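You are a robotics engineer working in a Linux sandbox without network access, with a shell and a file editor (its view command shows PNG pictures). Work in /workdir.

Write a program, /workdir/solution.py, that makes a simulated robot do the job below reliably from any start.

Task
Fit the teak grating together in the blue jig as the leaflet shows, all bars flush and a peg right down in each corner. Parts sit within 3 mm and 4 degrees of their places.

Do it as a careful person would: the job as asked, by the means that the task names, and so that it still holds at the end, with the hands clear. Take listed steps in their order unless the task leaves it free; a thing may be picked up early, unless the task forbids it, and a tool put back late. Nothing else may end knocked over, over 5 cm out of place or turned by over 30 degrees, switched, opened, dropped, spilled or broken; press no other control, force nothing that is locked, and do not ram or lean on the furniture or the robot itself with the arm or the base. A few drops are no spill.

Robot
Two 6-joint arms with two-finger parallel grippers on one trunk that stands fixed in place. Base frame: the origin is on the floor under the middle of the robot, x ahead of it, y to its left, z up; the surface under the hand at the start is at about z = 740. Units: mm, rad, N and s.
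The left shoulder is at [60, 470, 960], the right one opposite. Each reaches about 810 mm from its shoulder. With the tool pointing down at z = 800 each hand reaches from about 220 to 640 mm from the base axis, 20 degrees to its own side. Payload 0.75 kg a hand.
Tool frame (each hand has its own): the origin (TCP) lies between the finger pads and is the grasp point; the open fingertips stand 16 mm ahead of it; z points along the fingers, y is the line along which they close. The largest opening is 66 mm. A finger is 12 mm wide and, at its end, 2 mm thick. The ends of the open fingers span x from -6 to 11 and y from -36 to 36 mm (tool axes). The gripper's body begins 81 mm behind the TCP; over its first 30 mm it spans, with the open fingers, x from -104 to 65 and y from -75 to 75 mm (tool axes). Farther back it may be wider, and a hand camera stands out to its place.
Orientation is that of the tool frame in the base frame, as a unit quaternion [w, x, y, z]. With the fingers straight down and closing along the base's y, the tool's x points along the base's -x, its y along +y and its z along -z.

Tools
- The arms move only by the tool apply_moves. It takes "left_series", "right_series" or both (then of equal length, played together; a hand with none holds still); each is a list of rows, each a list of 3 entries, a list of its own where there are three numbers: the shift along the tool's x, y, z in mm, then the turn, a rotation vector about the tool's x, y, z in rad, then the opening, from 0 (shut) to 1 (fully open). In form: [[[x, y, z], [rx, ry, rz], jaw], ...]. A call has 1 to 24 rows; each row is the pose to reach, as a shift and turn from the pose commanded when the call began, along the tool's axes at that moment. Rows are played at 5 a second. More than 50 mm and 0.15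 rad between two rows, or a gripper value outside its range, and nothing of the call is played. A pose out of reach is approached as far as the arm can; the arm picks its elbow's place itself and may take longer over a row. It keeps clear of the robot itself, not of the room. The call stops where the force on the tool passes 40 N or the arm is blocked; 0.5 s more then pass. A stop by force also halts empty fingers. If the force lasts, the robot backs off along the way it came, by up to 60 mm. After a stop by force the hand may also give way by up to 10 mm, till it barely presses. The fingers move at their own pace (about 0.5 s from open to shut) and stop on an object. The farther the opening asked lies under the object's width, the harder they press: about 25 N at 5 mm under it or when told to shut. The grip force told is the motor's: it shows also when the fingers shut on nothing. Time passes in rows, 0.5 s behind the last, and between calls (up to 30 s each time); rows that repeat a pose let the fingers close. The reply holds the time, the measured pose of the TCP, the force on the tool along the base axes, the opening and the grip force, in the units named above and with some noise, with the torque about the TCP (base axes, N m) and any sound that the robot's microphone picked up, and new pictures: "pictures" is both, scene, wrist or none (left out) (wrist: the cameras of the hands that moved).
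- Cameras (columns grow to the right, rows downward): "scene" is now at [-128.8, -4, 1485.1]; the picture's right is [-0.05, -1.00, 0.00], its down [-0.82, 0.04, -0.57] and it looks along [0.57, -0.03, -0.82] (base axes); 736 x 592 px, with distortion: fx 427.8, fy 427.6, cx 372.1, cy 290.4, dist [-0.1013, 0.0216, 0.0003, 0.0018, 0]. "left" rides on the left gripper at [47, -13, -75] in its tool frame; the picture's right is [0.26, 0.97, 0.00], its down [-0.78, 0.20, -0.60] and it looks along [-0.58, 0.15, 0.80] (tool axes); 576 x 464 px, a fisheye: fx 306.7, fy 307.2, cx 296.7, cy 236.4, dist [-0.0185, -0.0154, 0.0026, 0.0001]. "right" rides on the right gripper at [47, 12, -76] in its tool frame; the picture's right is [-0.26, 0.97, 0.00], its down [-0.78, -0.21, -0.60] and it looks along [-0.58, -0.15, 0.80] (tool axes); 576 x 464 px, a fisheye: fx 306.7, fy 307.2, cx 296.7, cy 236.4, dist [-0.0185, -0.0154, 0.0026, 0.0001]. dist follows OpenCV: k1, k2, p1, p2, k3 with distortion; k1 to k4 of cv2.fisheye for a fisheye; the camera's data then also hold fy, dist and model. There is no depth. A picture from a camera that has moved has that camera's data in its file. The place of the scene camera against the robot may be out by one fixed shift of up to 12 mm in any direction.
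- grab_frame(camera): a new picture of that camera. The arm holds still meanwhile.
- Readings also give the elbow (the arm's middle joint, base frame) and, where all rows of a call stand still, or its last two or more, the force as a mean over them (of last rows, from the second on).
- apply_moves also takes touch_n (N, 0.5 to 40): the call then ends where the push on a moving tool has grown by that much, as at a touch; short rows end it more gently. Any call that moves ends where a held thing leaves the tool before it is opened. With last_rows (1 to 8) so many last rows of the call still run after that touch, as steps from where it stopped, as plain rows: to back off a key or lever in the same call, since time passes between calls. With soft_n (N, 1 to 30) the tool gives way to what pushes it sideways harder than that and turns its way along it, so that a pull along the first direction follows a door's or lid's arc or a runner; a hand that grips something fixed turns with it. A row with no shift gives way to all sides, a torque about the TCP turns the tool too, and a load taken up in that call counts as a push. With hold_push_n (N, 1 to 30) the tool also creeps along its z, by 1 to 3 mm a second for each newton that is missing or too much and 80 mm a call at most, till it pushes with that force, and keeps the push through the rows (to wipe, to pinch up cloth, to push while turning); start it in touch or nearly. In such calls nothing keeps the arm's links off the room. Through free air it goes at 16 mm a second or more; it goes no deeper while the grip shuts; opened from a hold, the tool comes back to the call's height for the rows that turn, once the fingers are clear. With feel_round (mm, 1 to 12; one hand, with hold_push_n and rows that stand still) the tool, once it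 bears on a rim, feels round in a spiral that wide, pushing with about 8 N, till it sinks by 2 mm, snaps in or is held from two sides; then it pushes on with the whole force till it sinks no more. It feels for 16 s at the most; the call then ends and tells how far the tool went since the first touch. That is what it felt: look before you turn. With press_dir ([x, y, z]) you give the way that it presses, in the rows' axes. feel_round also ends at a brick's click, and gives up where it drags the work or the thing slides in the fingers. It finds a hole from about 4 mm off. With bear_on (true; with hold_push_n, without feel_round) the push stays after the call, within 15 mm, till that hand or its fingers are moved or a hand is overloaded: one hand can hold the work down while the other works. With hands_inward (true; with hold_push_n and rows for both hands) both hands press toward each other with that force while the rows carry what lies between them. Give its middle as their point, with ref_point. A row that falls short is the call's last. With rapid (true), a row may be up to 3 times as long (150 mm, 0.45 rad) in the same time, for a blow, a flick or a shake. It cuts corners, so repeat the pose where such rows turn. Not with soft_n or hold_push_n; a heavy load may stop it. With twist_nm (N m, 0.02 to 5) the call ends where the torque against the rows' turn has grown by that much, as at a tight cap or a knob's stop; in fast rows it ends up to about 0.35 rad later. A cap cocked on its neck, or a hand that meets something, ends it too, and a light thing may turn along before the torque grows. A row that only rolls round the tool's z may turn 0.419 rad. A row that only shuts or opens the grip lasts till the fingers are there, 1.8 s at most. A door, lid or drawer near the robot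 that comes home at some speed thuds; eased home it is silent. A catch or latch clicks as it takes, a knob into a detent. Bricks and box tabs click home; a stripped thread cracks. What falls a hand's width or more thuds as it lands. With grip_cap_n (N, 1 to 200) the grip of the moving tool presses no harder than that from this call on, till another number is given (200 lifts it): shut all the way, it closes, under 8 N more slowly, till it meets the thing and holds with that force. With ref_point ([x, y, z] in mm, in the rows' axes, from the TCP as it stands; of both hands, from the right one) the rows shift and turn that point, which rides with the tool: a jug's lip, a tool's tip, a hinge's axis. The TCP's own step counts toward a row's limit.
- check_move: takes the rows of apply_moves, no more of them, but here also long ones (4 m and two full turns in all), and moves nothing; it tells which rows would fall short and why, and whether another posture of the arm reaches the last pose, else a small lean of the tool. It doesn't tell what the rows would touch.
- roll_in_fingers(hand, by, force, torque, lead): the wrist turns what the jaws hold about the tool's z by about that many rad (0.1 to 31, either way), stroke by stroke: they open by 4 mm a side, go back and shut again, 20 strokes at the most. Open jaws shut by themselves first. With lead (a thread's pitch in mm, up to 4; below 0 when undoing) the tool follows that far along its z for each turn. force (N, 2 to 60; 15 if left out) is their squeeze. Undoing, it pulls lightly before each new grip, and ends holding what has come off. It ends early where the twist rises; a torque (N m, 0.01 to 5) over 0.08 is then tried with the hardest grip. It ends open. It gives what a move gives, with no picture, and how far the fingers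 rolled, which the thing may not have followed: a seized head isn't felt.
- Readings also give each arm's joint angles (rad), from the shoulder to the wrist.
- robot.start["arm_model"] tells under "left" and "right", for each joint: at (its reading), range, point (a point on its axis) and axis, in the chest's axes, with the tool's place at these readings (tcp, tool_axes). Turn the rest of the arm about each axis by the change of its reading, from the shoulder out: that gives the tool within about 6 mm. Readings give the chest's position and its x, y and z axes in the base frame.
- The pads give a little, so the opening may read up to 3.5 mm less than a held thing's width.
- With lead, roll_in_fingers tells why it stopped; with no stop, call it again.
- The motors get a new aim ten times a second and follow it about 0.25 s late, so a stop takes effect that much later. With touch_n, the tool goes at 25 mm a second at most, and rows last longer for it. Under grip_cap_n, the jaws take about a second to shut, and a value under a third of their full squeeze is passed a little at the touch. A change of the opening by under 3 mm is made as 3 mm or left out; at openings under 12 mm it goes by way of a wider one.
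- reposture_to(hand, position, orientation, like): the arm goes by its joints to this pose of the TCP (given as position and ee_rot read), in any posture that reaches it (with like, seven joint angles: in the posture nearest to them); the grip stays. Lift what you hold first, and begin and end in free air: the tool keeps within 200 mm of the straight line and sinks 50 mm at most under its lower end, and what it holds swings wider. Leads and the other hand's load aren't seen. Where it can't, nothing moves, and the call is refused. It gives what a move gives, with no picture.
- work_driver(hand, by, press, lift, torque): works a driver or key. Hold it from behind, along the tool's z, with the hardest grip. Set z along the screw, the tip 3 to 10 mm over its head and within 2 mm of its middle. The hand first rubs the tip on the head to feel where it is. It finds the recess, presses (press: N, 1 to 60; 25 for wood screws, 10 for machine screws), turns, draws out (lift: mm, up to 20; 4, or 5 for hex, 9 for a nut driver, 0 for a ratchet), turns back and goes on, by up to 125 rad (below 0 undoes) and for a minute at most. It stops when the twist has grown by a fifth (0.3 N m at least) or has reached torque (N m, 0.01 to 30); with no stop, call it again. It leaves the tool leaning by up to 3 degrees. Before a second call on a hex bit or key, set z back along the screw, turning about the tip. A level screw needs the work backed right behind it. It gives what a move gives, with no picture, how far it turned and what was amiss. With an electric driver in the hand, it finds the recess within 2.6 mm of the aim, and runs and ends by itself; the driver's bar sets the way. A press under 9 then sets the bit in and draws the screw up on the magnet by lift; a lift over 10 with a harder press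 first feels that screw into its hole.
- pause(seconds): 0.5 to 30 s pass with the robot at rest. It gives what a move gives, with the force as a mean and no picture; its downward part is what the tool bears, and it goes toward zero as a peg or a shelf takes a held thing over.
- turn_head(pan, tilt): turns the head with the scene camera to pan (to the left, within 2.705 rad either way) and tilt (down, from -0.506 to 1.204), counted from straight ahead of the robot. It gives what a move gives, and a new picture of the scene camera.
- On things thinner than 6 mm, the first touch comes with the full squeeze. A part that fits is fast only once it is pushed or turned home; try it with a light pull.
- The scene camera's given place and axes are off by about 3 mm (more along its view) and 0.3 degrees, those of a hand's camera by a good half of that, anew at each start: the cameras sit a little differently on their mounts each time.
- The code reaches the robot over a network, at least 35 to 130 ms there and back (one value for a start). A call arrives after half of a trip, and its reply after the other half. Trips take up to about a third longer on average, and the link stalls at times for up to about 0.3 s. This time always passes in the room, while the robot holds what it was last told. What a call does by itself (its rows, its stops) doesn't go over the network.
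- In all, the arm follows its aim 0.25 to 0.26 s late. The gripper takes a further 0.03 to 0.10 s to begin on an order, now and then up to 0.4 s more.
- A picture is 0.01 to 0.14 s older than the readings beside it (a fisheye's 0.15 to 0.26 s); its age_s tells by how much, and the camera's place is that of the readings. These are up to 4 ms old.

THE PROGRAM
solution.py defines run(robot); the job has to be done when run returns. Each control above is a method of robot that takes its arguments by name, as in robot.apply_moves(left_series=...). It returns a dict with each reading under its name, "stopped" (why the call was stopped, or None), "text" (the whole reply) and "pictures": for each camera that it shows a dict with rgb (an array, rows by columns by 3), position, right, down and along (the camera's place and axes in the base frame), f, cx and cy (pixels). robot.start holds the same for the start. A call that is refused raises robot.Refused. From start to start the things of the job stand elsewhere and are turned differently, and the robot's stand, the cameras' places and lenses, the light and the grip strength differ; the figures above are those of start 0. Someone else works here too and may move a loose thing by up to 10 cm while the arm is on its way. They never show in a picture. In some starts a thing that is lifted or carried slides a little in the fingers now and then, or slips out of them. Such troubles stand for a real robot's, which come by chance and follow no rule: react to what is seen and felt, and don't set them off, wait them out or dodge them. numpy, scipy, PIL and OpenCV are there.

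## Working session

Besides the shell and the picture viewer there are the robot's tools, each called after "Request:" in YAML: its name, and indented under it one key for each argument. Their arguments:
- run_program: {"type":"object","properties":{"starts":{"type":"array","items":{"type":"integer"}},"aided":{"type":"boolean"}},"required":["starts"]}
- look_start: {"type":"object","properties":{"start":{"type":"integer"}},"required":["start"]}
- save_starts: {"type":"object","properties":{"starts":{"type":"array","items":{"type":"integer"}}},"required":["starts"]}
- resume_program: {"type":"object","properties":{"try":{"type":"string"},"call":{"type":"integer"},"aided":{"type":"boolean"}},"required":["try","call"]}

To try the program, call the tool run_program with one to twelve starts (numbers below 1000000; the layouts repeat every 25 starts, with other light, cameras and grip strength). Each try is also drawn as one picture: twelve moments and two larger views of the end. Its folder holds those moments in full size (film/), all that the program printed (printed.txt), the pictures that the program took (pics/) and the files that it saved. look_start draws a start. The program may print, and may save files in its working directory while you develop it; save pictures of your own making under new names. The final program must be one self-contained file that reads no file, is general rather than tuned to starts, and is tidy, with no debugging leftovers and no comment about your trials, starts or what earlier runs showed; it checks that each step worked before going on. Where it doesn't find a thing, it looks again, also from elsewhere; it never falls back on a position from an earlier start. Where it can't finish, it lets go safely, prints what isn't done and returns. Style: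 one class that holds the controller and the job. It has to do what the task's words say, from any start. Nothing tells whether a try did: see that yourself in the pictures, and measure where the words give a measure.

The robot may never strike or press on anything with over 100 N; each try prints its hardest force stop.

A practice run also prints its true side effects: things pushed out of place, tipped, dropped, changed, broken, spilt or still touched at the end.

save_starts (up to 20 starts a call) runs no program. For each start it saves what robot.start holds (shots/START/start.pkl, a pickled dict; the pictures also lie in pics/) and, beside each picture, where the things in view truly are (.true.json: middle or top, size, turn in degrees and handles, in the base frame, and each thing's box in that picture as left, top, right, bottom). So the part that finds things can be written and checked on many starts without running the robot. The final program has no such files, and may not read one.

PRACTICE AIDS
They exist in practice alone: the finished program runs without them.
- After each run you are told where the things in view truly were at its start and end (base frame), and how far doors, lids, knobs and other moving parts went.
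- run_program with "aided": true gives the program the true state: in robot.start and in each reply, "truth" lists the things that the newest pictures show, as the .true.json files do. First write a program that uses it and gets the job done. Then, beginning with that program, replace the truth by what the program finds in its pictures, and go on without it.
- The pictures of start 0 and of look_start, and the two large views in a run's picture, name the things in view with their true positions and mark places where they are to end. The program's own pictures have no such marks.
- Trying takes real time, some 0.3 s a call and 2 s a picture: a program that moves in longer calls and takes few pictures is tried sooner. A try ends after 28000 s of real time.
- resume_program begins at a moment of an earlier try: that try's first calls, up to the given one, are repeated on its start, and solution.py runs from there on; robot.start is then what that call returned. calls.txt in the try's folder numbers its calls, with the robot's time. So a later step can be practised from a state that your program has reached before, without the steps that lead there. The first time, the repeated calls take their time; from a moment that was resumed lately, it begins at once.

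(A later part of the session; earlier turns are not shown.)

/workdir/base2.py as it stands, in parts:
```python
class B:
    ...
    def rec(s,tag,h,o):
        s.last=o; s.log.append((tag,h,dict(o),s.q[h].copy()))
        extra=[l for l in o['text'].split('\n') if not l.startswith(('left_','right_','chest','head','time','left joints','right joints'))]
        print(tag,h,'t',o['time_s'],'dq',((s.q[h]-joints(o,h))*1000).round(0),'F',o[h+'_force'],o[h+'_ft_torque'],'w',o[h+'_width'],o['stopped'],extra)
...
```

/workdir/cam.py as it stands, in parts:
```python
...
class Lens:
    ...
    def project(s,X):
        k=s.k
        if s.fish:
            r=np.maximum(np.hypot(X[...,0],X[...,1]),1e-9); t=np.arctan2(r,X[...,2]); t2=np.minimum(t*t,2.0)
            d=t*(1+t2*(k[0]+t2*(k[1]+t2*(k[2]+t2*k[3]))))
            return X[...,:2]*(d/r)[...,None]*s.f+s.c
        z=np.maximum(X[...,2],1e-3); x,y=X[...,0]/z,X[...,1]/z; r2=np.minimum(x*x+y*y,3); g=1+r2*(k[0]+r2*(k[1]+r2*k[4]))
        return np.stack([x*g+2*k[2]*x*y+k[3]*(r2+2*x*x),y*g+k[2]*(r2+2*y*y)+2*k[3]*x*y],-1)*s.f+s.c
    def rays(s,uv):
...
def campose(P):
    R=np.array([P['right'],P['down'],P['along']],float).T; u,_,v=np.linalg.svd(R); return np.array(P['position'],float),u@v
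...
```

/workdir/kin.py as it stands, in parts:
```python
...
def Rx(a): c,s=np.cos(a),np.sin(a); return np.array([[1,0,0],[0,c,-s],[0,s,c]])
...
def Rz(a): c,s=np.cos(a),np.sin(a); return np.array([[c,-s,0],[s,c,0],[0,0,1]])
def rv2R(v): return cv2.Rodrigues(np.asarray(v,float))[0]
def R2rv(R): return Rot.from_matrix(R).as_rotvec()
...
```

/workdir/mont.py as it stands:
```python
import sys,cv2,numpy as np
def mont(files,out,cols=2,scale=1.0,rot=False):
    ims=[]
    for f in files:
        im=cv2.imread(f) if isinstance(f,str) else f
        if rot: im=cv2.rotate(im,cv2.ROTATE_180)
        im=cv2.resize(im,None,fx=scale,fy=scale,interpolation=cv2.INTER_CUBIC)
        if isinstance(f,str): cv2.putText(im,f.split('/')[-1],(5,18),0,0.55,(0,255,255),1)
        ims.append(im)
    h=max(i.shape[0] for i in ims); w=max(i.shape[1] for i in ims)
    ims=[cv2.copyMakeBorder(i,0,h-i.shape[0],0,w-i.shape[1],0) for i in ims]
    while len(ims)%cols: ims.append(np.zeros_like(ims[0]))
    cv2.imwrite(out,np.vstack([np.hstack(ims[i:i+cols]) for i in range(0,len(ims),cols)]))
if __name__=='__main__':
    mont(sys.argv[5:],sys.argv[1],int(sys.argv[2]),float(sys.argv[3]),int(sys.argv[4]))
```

View /workdir/v/a.png

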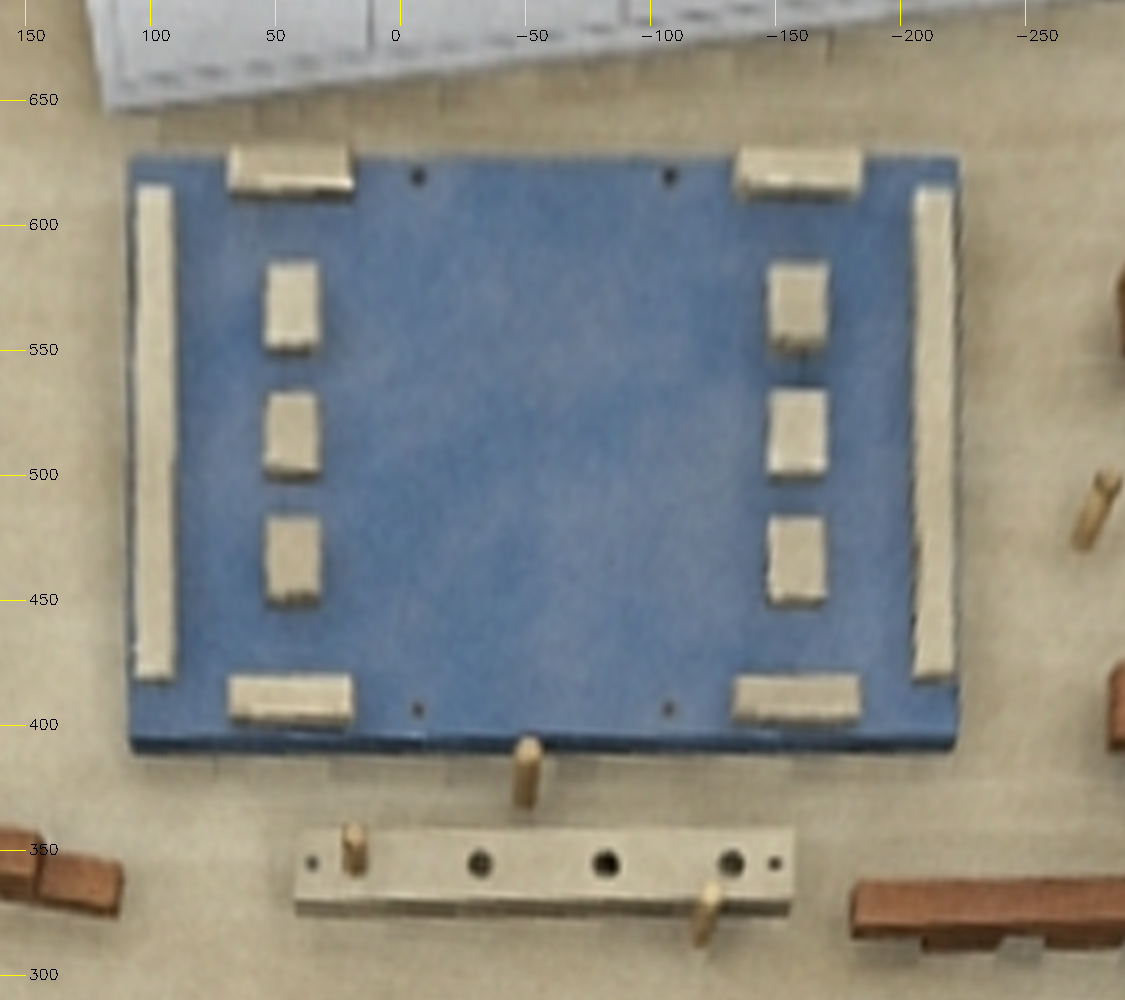

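View /workdir/v/b.png

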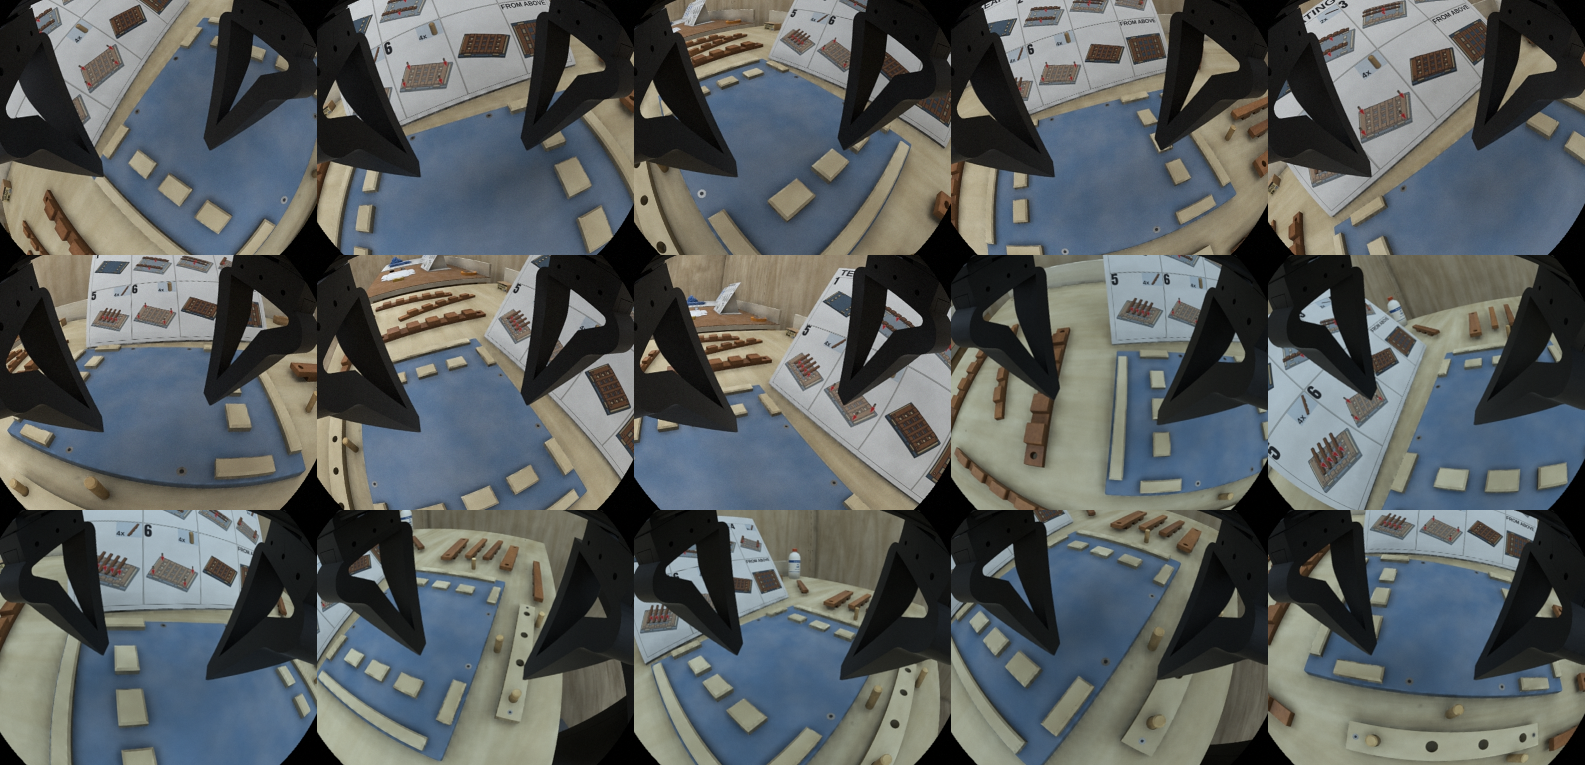

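```bash
cd /workdir; cat > vis.py <<'EOF'
from cam import *
from types import SimpleNamespace as NS
PALE,BLUE,TEAK,OAK=range(4)
CHROMA=np.array([[0.06,-0.21],[-0.26,0.28],[0.45,-0.36],[0.2,-0.42]])
def block(lo,hi,cu=0.,cv=0.,cz=None):
    cz=max(cu,cv,0.5) if cz is None else cz
    ring=lambda z,a,b:[[lo[0]+a,lo[1]+b,z],[hi[0]-a,lo[1]+b,z],[hi[0]-a,hi[1]-b,z],[lo[0]+a,hi[1]-b,z]]
    V=np.array(ring(lo[2],0,0)+ring(hi[2]-cz,0,0)+ring(hi[2],cu,cv),float)
    faces=[[3,2,1,0],[8,9,10,11]]+[[k+i,k+(i+1)%4,k+4+(i+1)%4,k+4+i] for k in(0,4) for i in range(4)]
    sides={}
    for f in faces:
        n=np.cross(V[f[2]]-V[f[0]],V[f[3]]-V[f[1]]); n/=np.linalg.norm(n)
        for a,b in zip(f,f[1:]+f[:1]): sides.setdefault((min(a,b),max(a,b)),[]).append(n)
    return V[np.array(list(sides))],np.array(list(sides.values())),np.array([lo,hi],float)
def shape(blocks,mats):
    return NS(edges=np.concatenate([b[0] for b in blocks]),normals=np.concatenate([b[1] for b in blocks]),
              owner=np.concatenate([[i]*len(b[0]) for i,b in enumerate(blocks)]),boxes=np.array([b[2] for b in blocks]),mats=np.array(mats))
G0=dict(pu=166,pv=116,pz=12,bh=8,bc=1.8,bcz=1.8,fu0=147,fu1=163,fv=96,su0=75,su1=125,sv0=97,sv1=113,iu=100,iw=11,il=15,ip=50,
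        gap=0.6,tc=1.5,tcz=1.5,mid=0.,gap2=0.6,gape=0.6,gape2=0.6)
def jig_shape(g):
    B=[block([-g['pu'],-g['pv'],0],[g['pu'],g['pv'],g['pz']])]
    def add(u0,u1,v0,v1): B.append(block([min(u0,u1),min(v0,v1),g['pz']],[max(u0,u1),max(v0,v1),g['pz']+g['bh']],g['bc'],g['bc'],g['bcz']))
    for s in(-1,1):
        add(s*g['fu0'],s*g['fu1'],-g['fv'],g['fv'])
        for t in(-1,1): add(s*g['su0'],s*g['su1'],t*g['sv0'],t*g['sv1'])
        for t in(-1,0,1): add(s*g['iu']-g['iw'],s*g['iu']+g['iw'],t*g['ip']-g['il'],t*g['ip']+g['il'])
    return shape(B,[BLUE]+[PALE]*12)
def bar_shape(g,L,W):
    B=[block([-L/2,-W/2,-10],[L/2,W/2,g['mid']])]
    cs=[-100,-50,0,50,100] if L>200 else [-50,0,50]
    gap,ge=(g['gap'],g['gape']) if L>200 else (g['gap2'],g['gape2'])
    for c in cs: B.append(block([c-16+(ge if c==cs[0] else gap),-W/2,g['mid']],[c+16-(ge if c==cs[-1] else gap),W/2,10],g['tc'],0,g['tcz']))
    return shape(B,[TEAK]*len(B))
def cast(things,o,D):
    """first hit along rays D from o: distance, material, thing index"""
    best=np.full(len(D),np.inf); mat=np.full(len(D),PALE); who=np.full(len(D),-1)
    for i,t in enumerate(things):
        ol=(o-t.p)@t.R; d=D@t.R; inv=1/np.where(np.abs(d)<1e-9,1e-9,d)
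        bx=t.shape.boxes
        a=(bx[:,0].min(0)-ol)*inv; b=(bx[:,1].max(0)-ol)*inv
        k=np.flatnonzero(np.maximum(np.minimum(a,b).max(1),0)<np.maximum(a,b).min(1))
        if not len(k): continue
        a=(bx[:,0]-ol)[None]*inv[k,None]; b=(bx[:,1]-ol)[None]*inv[k,None]
        t0=np.minimum(a,b).max(2); t1=np.maximum(a,b).min(2)
        t0=np.where((t0<t1)&(t0>0),t0,np.inf); j=t0.argmin(1); t0=t0[np.arange(len(k)),j]
        m=t0<best[k]; k=k[m]; best[k]=t0[m]; mat[k]=t.shape.mats[j[m]]; who[k]=i
    return best,mat,who
def make_view(P):
    rgb=P['rgb'].astype(np.float32); v=NS(lens=Lens(P),rgb=rgb)
    v.p,v.R=campose(P)
    sm=cv2.GaussianBlur(rgb,(0,0),1.2); mx=sm.max(2)
    level=np.percentile(mx,85)
    dark=(mx<0.36*level)&(sm[...,0]<1.22*sm[...,1]+2)&(sm[...,2]<1.45*sm[...,0]+4)
    dark=cv2.morphologyEx(dark.astype(np.uint8),cv2.MORPH_OPEN,np.ones((7,7),np.uint8))
    v.clear=cv2.distanceTransform(np.pad(1-dark,1),cv2.DIST_L2,3)[1:-1,1:-1]
    return v
def at(img,uv):
    sh=uv.shape[:-1]; uv=uv.reshape(-1,sh[-1],2).astype(np.float32)
    return cv2.remap(img,uv[...,0],uv[...,1],cv2.INTER_LINEAR).reshape(sh+img.shape[2:])
def outline(v,things,i,spacing=4.):
    """visible contour samples of thing i"""
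    t=things[i]; S=t.shape; o=(v.p-t.p)@t.R
    facing=np.einsum('ejk,ek->ej',S.normals,o-S.edges[:,0])>0
    E=np.flatnonzero(facing[:,0]!=facing[:,1])
    A,B=S.edges[E,0],S.edges[E,1]
    near=np.minimum(np.linalg.norm(A-o,axis=1),np.linalg.norm((A+B)/2-o,axis=1)); near=np.minimum(near,np.linalg.norm(B-o,axis=1))
    n=(np.linalg.norm(B-A,axis=1)/near*v.lens.f[0]/spacing).astype(int)
    e=np.repeat(E,n); s=np.concatenate([(np.arange(k)+.5)/k for k in n if k]+[[]])
    T=S.edges[e,1]-S.edges[e,0]; X=S.edges[e,0]+T*s[:,None]; T/=np.linalg.norm(T,axis=1,keepdims=True)
    px=lambda X:v.lens.project((X@t.R.T+t.p-v.p)@v.R)
    uv=px(X); d=px(X+T*0.5)-uv; ln=np.linalg.norm(d,axis=1); N=np.stack([d[:,1],-d[:,0]],1)/np.maximum(ln,1e-9)[:,None]
    out=px(X+S.normals[e].sum(1)*0.3)-uv
    N*=np.sign((out*N).sum(1))[:,None]
    h,w=v.clear.shape
    ok=(uv[:,0]>3)&(uv[:,0]<w-4)&(uv[:,1]>3)&(uv[:,1]<h-4)&(((X@t.R.T+t.p-v.p)@v.R)[:,2]>10)
    dist=np.linalg.norm(X-o,axis=1)
    ok&=ln*dist/v.lens.f[0]>0.1
    k=np.flatnonzero(ok); k=k[v.clear[uv[k,1].astype(int),uv[k,0].astype(int)]>4]
    e,s,X,uv,N,dist=e[k],s[k],X[k],uv[k],N[k],dist[k]
    if not len(k): return None
    D=v.lens.rays(np.concatenate([uv+2.2*N,uv+3.8*N,uv-2.2*N]))@v.R.T
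    r,m,who=[a.reshape(3,-1) for a in cast(things,v.p,D)]
    mi=S.mats[S.owner[e]]
    ok=(m[0]!=mi)&(m[1]==m[0])&(who[2]==i)&(m[2]==mi)&((r[0]>dist-2)|(who[0]==i)&(r[0]>dist-8))&(r[2]>dist-25)
    if not ok.any(): return None
    return NS(e=e[ok],s=s[ok],X=X[ok],uv=uv[ok],N=N[ok],mi=mi[ok],mo=m[0][ok])
def seek(v,c,reach):
    """for each contour sample: offset of the image edge along its normal, and whether found"""
    s=np.arange(-reach-4,reach+5.); T=np.stack([-c.N[:,1],c.N[:,0]],1)
    pts=c.uv[:,None]+s[None,:,None]*c.N[:,None]
    P=sum(at(v.rgb,pts+k*T[:,None]) for k in(-1.2,0,1.2))/3
    free=at(v.clear,pts)>2
    Lg=np.log(P+6); ch=np.stack([Lg[...,0]-Lg[...,1],Lg[...,2]-Lg[...,1]],-1)
    want=CHROMA[c.mi]-CHROMA[c.mo]; f=(ch*want[:,None]).sum(2)/(want**2).sum(1)[:,None]
    n=len(s); w=lambda a,k:a[:,4+k:n-4+k]
    step=(w(f,-1)+w(f,-2)+w(f,-3)-w(f,1)-w(f,2)-w(f,3))/3*(w(free,-3)&w(free,3)&w(free,0))
    j=(np.minimum(step,1+0.2*step)*(1-0.35*(s[4:-4]/reach)**2)).argmax(1); i=np.arange(len(j))
    ok=(step[i,j]>0.33)&(j>0)&(j<2*reach)
    Q=P[i[:,None],j[:,None]+np.arange(9)]
    a=Q[:,1:3].mean(1); b=Q[:,6:8].mean(1)
    wv=b-a*((a*b).sum(1)/np.maximum((a*a).sum(1),1e-6))[:,None]
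    g=np.diff((Q*wv[:,None]).sum(2),axis=1)[:,1:-1]
    g=np.maximum(g-0.25*g.max(1,keepdims=True),0)+1e-9
    off=j-reach+(g*(np.arange(6)-2.5)).sum(1)/g.sum(1)
    return off,ok
def slope(v,W,N):
    """change of the pixel along N for a move of world points W"""
    C=(W-v.p)@v.R; u=v.lens.project(C)
    return np.stack([((v.lens.project(C+0.05*v.R[k])-u)*N).sum(1)/0.05 for k in range(3)],1),u
def fit_cam(v,things,use,reaches=(16,12,8,5,3,3),sp=(10.,0.08)):
    p0,R0=v.p.copy(),v.R.copy(); H0=np.diag([sp[0]**-2]*3+[sp[1]**-2]*3)
    for reach in reaches:
        Ws,Ns,Ms=[],[],[]; tot=0
        for i in use:
            c=outline(v,things,i,4. if reach<6 else 7.)
            if c is None: continue
            off,ok=seek(v,c,reach); tot+=len(ok)
            Ws.append((c.X@things[i].R.T+things[i].p)[ok]); Ns.append(c.N[ok]); Ms.append((c.uv+c.N*off[:,None])[ok])
        if not Ws: return 0,0,9
        W,N,M=map(np.concatenate,(Ws,Ns,Ms))
        for it in range(4):
            g,u=slope(v,W,N); r=((M-u)*N).sum(1); J=-np.concatenate([g,np.cross(W-v.p,g)],1)
            sc=max(0.5,reach/3/(1+it*.5)); w=1/(1+(r/sc)**2)**2/(4*sc*sc)
            x0=np.r_[v.p-p0,R2rv(v.R@R0.T)]
            H=J.T@(J*w[:,None])+H0; x=np.linalg.solve(H,J.T@(w*r)-H0@x0)
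            v.p=v.p+x[:3]; v.R=rv2R(x[3:])@v.R
    v.H=H
    return (np.abs(r)<1.2).sum(),tot,np.median(np.abs(r))
def draw(v,things,use,scale=2,reach=3):
    im=cv2.resize(v.rgb[...,::-1].astype(np.uint8),None,fx=scale,fy=scale,interpolation=cv2.INTER_CUBIC)
    for i in use:
        c=outline(v,things,i)
        if c is None: continue
        off,ok=seek(v,c,reach)
        for u,o,k in zip(c.uv,off,ok):
            cv2.circle(im,tuple((((u+.5)*scale-.5)*16).astype(int).tolist()),14,(0,255,0) if k and abs(o)<.7 else (0,255,255) if k else (0,0,255),-1,cv2.LINE_AA,4)
    return im
def thing(shape,x,y,z,yaw,flip=False): return NS(shape=shape,p=np.array([x,y,z],float),R=Rz(np.radians(yaw))@(Rx(np.pi) if flip else np.eye(3)))
EOF
cat > t2.py <<'EOF'
from vis import *
from mont import mont
import json,time
L=pickle.load(open('runs/004_start0/log.pkl','rb'))
tr=json.load(open('shots/0/pics/000_scene.true.json'))['things']
things=[thing(jig_shape(G0),512,-58,740,90)]+[thing(bar_shape(G0,*t['size'][:2]),*t['centre'],t['yaw'],t['size'][0]<200) for t in tr if t['size'][0]>100]
ims=[];V=[]
for t,h,o,q in L:
    if h not in o['pictures']: continue
    v=make_view(o['pictures'][h]); p0,R0=v.p.copy(),v.R.copy(); t0=time.time()
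    res=fit_cam(v,things,range(11),(30,24,16,12,8,5,3,3))
    print(t,h,res[:2],round(res[2],2),(v.p-p0).round(1),np.degrees(R2rv(v.R@R0.T)).round(2),round(time.time()-t0,2))
    if t=='cal': ims.append(draw(v,things,range(11)))
    V.append((t,h,o,q,v.p,v.R,res))
mont([ims[i] for i in (0,6,24,33)],'v/a.png',2,.7,1)
pickle.dump(V,open('V.pkl','wb'))
EOF
python3 t2.py
```

```text
st right (np.int64(559), 636) 0.26 [1.2 1.3 3.8] [ 0.88  2.42 -3.14] 0.19
stair2 right (np.int64(577), 639) 0.22 [0.8 0.8 2.6] [ 0.85  2.   -3.19] 0.19
stair4 right (np.int64(557), 604) 0.21 [0.5 1.2 3.4] [ 0.8   2.24 -3.22] 0.18
stair6 right (np.int64(515), 563) 0.21 [0.7 1.3 3.1] [ 0.73  2.19 -3.23] 0.18
stair8 right (np.int64(452), 498) 0.24 [0.6 1.9 3.4] [ 0.6   2.28 -3.27] 0.18
stair6 right (np.int64(495), 540) 0.23 [0.3 2.  3.4] [ 0.62  2.29 -3.27] 0.19
stair4 right (np.int64(549), 593) 0.2 [0.1 1.7 3.5] [ 0.72  2.31 -3.23] 0.19
stair2 right (np.int64(585), 632) 0.22 [-0.1  1.6  2.9] [ 0.81  2.22 -3.18] 0.2
stair0 right (np.int64(594), 645) 0.26 [1.2 1.3 3.4] [ 0.9   2.43 -3.2 ] 0.2
stair-2 right (np.int64(494), 570) 0.25 [1.2 0.8 3.8] [ 0.95  2.51 -3.15] 0.18
stair-4 right (np.int64(447), 503) 0.24 [1.4 0.6 3.4] [ 1.03  2.45 -3.11] 0.18
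stair-6 right (np.int64(406), 446) 0.22 [1.2 0.6 3.6] [ 1.1   2.42 -3.08] 0.17
stair-8 right (np.int64(389), 432) 0.22 [1.  0.5 3.3] [ 1.16  2.33 -3.04] 0.17
stair-6 right (np.int64(388), 431) 0.2 [1.3 0.4 3.5] [ 1.14  2.35 -3.11] 0.17
stair-4 right (np.int64(419), 463) 0.21 [2.1 0.7 3.8] [ 1.15  2.32 -3.17] 0.17
stair-2 right (np.int64(459), 519) 0.23 [2.3 0.4 3.3] [ 0.88  2.14 -3.08] 0.17
stair0 right (np.int64(554), 615) 0.21 [0.2 1.1 1.2] [ 0.81  1.75 -3.22] 0.19
stair2 right (np.int64(556), 605) 0.2 [0.9 1.6 2.2] [ 0.81  1.94 -3.27] 0.19
stair4 right (np.int64(543), 577) 0.2 [0.9 2.1 3.1] [ 0.88  2.12 -3.32] 0.19
cal right (np.int64(431), 561) 0.43 [ 7.4 -3.1  6.1] [ 1.1   3.41 -2.22] 0.18
cal right (np.int64(695), 798) 0.39 [-1.3  0.7  3.5] [ 0.81  2.58 -2.9 ] 0.23
cal right (np.int64(475), 538) 0.34 [-4.8  2.   2.5] [ 1.34  2.16 -3.13] 0.19
cal right (np.int64(355), 406) 0.29 [ 3.9 -0.6  3.9] [ 1.4   2.51 -2.86] 0.16
cal right (np.int64(429), 452) 0.38 [ 0.6 -0.9  1.4] [ 1.32  2.53 -3.46] 0.17
cal right (np.int64(609), 811) 0.38 [ 6.  -2.9  2.7] [ 0.86  2.1  -3.64] 0.23
cal right (np.int64(623), 696) 0.33 [-1.1  0.1  2.4] [ 1.    2.45 -3.47] 0.23
cal right (np.int64(640), 711) 0.42 [-3.2 -1.2 -0.6] [ 0.85  2.5  -3.33] 0.22
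cal right (np.int64(532), 741) 0.68 [2.2 0.3 0.6] [ 0.73  2.31 -2.78] 0.21
cal right (np.int64(519), 641) 0.35 [2.9 1.4 3.2] [ 0.54  2.5  -2.82] 0.19
cal right (np.int64(611), 756) 0.55 [-2.9 -2.2 -0.1] [ 0.77  2.81 -2.79] 0.23
cal right (np.int64(741), 882) 0.25 [-2.2 -0.5  1.7] [ 0.45  2.5  -3.78] 0.23
cal right (np.int64(234), 285) 0.25 [ 2.7 -1.2  1.8] [ 1.28  1.58 -3.16] 0.13
cal right (np.int64(363), 451) 0.34 [ 5.7 -1.9  4.7] [ 1.69  2.76 -2.72] 0.15
cal right (np.int64(783), 895) 0.4 [-1.4 -0.6  1.8] [ 1.28  2.53 -3.31] 0.24
cal right (np.int64(595), 642) 0.26 [1.8 0.4 2.4] [ 0.63  2.15 -3.77] 0.19
cal right (np.int64(343), 395) 0.29 [ 5.  -3.   4.7] [ 1.58  2.77 -1.75] 0.16
cal right (np.int64(639), 995) 0.72 [ 6.5 -2.4  2.2] [ 1.33  2.37 -2.95] 0.26
cal right (np.int64(625), 683) 0.35 [-2.7 -0.6  2.2] [ 1.32  2.69 -2.63] 0.22
cal right (np.int64(523), 657) 0.54 [-3.3 -2.5 -2.2] [ 0.6   2.65 -3.73] 0.19
cal right (np.int64(576), 714) 0.52 [ 1.5 -4.1  2.5] [ 0.8   1.89 -1.63] 0.24
cal right (np.int64(370), 391) 0.27 [-2.2 -0.5  1.2] [ 1.66  2.7  -2.82] 0.17
cal left (np.int64(548), 612) 0.3 [-10.9  -2.1  -1.3] [-0.21 -0.8   1.27] 0.24
cal left (np.int64(966), 1189) 0.5 [-7.   1.8  1.4] [ 0.11 -1.79  1.65] 0.25
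cal left (np.int64(620), 852) 0.6 [-9.3  0.7 -1.7] [ 0.96 -2.05  1.41] 0.2
cal left (np.int64(619), 741) 0.55 [-9.6  0.4 -1.2] [ 0.15 -0.97  2.39] 0.2
cal left (np.int64(909), 1053) 0.44 [-8.9  1.6 -0.8] [ 0.65 -0.81  1.53] 0.24
cal left (np.int64(495), 563) 0.29 [-8.   1.8 -0.5] [-0.22 -1.18  1.78] 0.17
cal left (np.int64(559), 757) 0.26 [-10.3  -1.   -0.1] [ 0.07 -1.4   1.6 ] 0.2
cal left (np.int64(227), 287) 0.21 [-8.7  0.8 -1.3] [ 0.04 -1.    1.98] 0.12
cal left (np.int64(340), 440) 0.19 [-9.4 -0.6 -0. ] [ 0.75 -0.98  1.76] 0.15
cal left (np.int64(912), 1083) 0.56 [-8.2  2.2  1.7] [ 1.11 -1.37  2.  ] 0.26
cal left (np.int64(601), 720) 0.41 [-7.5  1.8  0.3] [ 0.72 -1.19  2.18] 0.19
cal left (np.int64(859), 1073) 0.47 [-8.1  2.4  0.1] [ 0.77 -1.51  1.78] 0.24
cal left (np.int64(846), 1018) 0.38 [-9.1  1.4 -1.2] [-0.54 -1.4   1.05] 0.24
cal left (np.int64(597), 668) 0.29 [-12.2  -2.4  -0.6] [-0.59 -0.78  0.88] 0.22
cal left (np.int64(699), 745) 0.33 [-9.7  0.6 -0.6] [ 0.18 -0.75  1.31] 0.2
cal left (np.int64(533), 671) 0.5 [-8.   0.4 -0.6] [-0.06 -1.12  1.97] 0.17
cal left (np.int64(445), 631) 0.31 [-8.8  0.9 -3.8] [-0.33 -1.24  1.4 ] 0.19
cal left (np.int64(791), 969) 0.38 [-8.9  1.8  0.9] [ 0.97 -1.71  1.9 ] 0.23
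cal left (np.int64(465), 730) 0.56 [-11.    1.1  -6.5] [ 0.8  -2.28  1.14] 0.19
cal left (np.int64(581), 863) 0.63 [-10.2   1.6  -3.8] [ 0.91 -2.11  1.04] 0.2
cal left (np.int64(487), 642) 0.24 [-11.6   2.3  -2.4] [ 0.38 -1.64  1.54] 0.18
cal left (np.int64(949), 1193) 0.49 [-7.6  1.   1.2] [ 0.31 -1.27  1.72] 0.25
```

View /workdir/v/a.png

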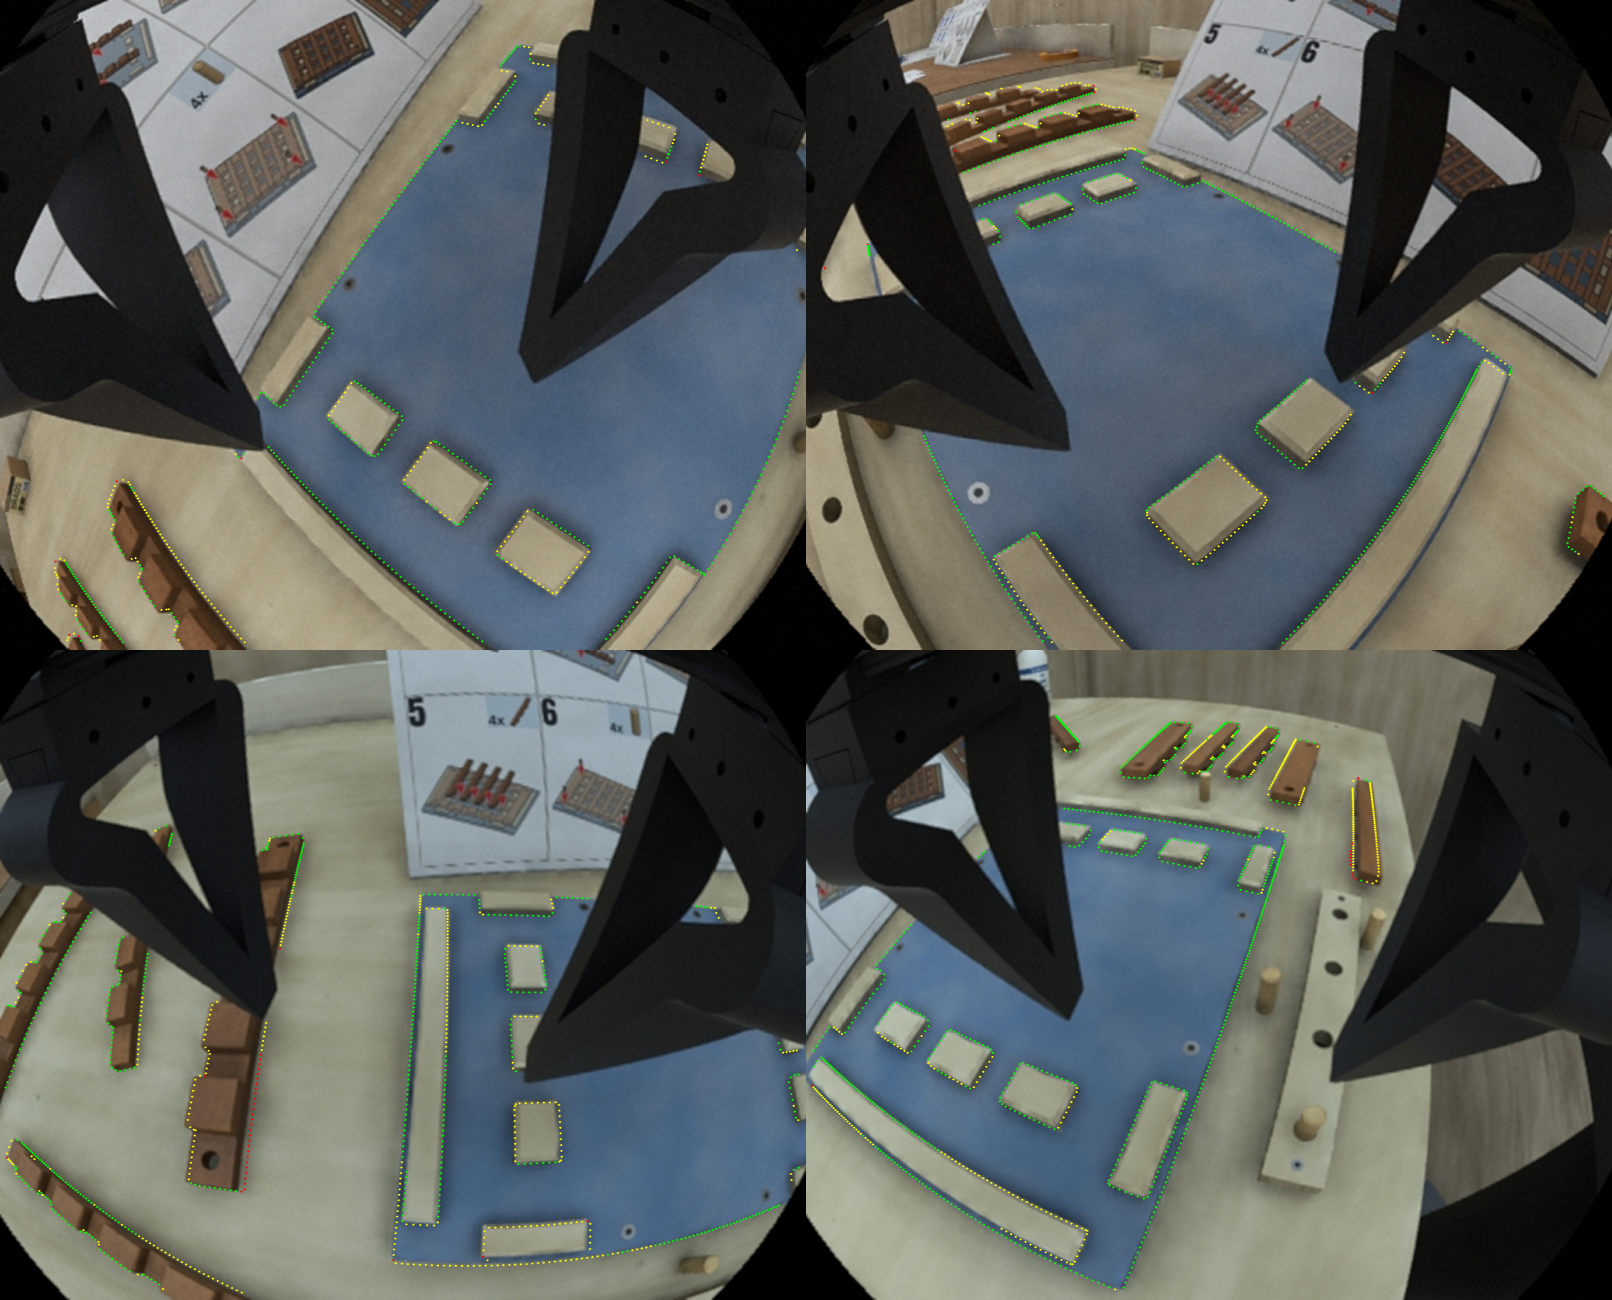

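```bash
cd /workdir; cat > ba.py <<'EOF'
from vis import *
from mont import mont
import json,time,sys
tr=[t for t in json.load(open('shots/0/pics/000_scene.true.json'))['things'] if t['size'][0]>100]
g=dict(G0); keys=[k for k in g if k not in('ip',)]
def shapes(g): return [jig_shape(g)]+[bar_shape(g,*t['size'][:2]) for t in tr]
pose=np.array([[512,-58,90.]]+[[*t['centre'][:2],t['yaw']] for t in tr]); pose0=pose.copy()
def build():
    return [thing(s,p[0],p[1],740 if i==0 else 750,p[2],i>0 and tr[i-1]['size'][0]<200) for i,(s,p) in enumerate(zip(shapes(g),pose))]
things=build()
V=[]
for t,h,o,q,p,R,res in pickle.load(open('V.pkl','rb')):
    v=make_view(o['pictures'][h]); v.p,v.R=p,R; v.rec=(t,h,o,q); V.append(v)
for t,o,c in pickle.load(open('runs/003_start0/log.pkl','rb'))[8:]:
    for h,P in o['pictures'].items():
        v=make_view(P); v.R=rv2R(np.radians([1,2.4,-3] if h=='right' else [0,-1,1.5]))@v.R; res=fit_cam(v,things,range(11),(30,24,16,12,8,5,3,3)); v.rec=('x',h,o,None)
        if res[0]>0.6*res[1]: V.append(v)
print(len(V))
nG=len(keys); nP=33; nL=8+8; n=nG+nP+nL+6*len(V); ex=np.zeros(nL)
for it in range(7):
    things=build(); dS=[]
    for k in keys:
        g2=dict(g); g2[k]+=0.05; dS.append([(a.edges-t.shape.edges)/0.05 for a,t in zip(shapes(g2),things)])
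    H=np.zeros((n,n)); b=np.zeros(n); allr=[]
    for vi,v in enumerate(V):
        hl=int(v.rec[1]=='left'); P=v.rec[2]['pictures'][v.rec[1]]
        v.lens.f=np.array([P['f'],P['fy']])*(1+ex[8+4*hl]/300); v.lens.c=np.array([P['cx'],P['cy']])+ex[9+4*hl:11+4*hl]
        for i,t in enumerate(things):
            c=outline(v,things,i)
            if c is None: continue
            off,ok=seek(v,c,4 if it<2 else 3)
            W=c.X@t.R.T+t.p; gr,u=slope(v,W,c.N)
            J=np.zeros((len(W),nG+nP+nL+6))
            for k in range(nG):
                d=dS[k][i]; dX=d[c.e,0]*(1-c.s[:,None])+d[c.e,1]*c.s[:,None]; J[:,k]=(dX@t.R.T*gr).sum(1)
            J[:,nG+3*i:nG+3*i+2]=gr[:,:2]; J[:,nG+3*i+2]=np.cross(W-t.p,gr)[:,2]*np.pi/180
            kind=np.where(c.mi==TEAK,2,c.mi)+3*hl; J[np.arange(len(W)),nG+nP+kind]=1
            J[:,nG+nP+8+4*hl]=((u-v.lens.c)*c.N).sum(1)/300; J[:,nG+nP+9+4*hl:nG+nP+11+4*hl]=c.N
            J[:,-6:]=-np.concatenate([gr,np.cross(W-v.p,gr)],1)
            r=off-ex[kind]; sc=[1.5,1,.7,.5,.4,.4,.4][it]; w=ok/(1+(r/sc)**2)**2/.5**2
            idx=np.r_[:nG+nP+nL,nG+nP+nL+6*vi+np.arange(6)]
            H[np.ix_(idx,idx)]+=J.T@(J*w[:,None]); b[idx]+=J.T@(w*r); allr.append(r[ok])
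    pr=np.r_[[1/2**2]*nG,[1e-4]*3,[1/.3**2]*30,[1/.3**2]*nL,[1e-4]*(6*len(V))]
    x0=np.r_[[g[k]-G0[k] for k in keys],(pose-pose0).ravel(),ex,np.zeros(6*len(V))]
    H+=np.diag(pr); x=np.linalg.solve(H,b-pr*x0)
    for k,d in zip(keys,x): g[k]+=d
    pose+=x[nG:nG+nP].reshape(-1,3); ex+=x[nG+nP:nG+nP+nL]
    for v,d in zip(V,x[nG+nP+nL:].reshape(-1,6)): v.p=v.p+d[:3]; v.R=rv2R(d[3:])@v.R
    r=np.concatenate(allr); print(it,len(r),np.median(np.abs(r)).round(3),r.std().round(3))
sd=np.sqrt(np.diag(np.linalg.inv(H)))
print({k:(round(float(g[k]),2),round(float(s),2)) for k,s in zip(keys,sd)}); print(pose[0],(pose-pose0).round(2).tolist()); print(ex.round(2))
pickle.dump([(*v.rec,v.p,v.R) for v in V],open('V2.pkl','wb'))
things=build()
mont([draw(V[i],things,range(11)) for i in (-2,-1,-5,-7)],'v/a.png',2,.7,1)
EOF
time python3 ba.py
```

```text
74
0 49869 0.368 0.93
1 51137 0.177 0.403
2 51162 0.154 0.361
3 51216 0.147 0.36
4 51297 0.142 0.363
5 51360 0.139 0.366
6 51389 0.137 0.368
{'pu': (166.48, 0.04), 'pv': (116.2, 0.03), 'pz': (11.81, 0.03), 'bh': (8.32, 0.09), 'bc': (2.14, 0.12), 'bcz': (2.19, 0.09), 'fu0': (146.31, 0.03), 'fu1': (162.46, 0.03), 'fv': (96.17, 0.03), 'su0': (74.87, 0.02), 'su1': (125.21, 0.03), 'sv0': (96.28, 0.02), 'sv1': (112.3, 0.02), 'iu': (100.1, 0.02), 'iw': (11.2, 0.01), 'il': (15.75, 0.01), 'gap': (0.55, 0.04), 'tc': (0.96, 0.14), 'tcz': (0.58, 0.07), 'mid': (-0.05, 0.03), 'gap2': (0.47, 0.07), 'gape': (0.33, 0.08), 'gape2': (0.47, 0.09)}
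[514.80358306 -60.09796108  90.00461185] [[2.8, -2.1, 0.0], [-0.38, 0.58, -0.21], [0.46, -0.52, -0.2], [-0.37, -0.11, 0.04], [0.4, 0.06, -0.44], [-0.13, 0.27, -0.4], [-0.24, -0.27, 0.05], [-0.06, -0.14, 0.26], [0.22, -0.26, -0.01], [-0.07, 0.14, 0.1], [0.17, 0.24, -0.27]]
[-0.19 -0.9  -0.36 -0.18 -0.99 -0.39  0.    0.    0.08  0.37 -0.62  0.
  0.39  0.09 -0.81  0.  ]
real	0m24.808s
user	0m39.576s
sys	0m0.837s
```

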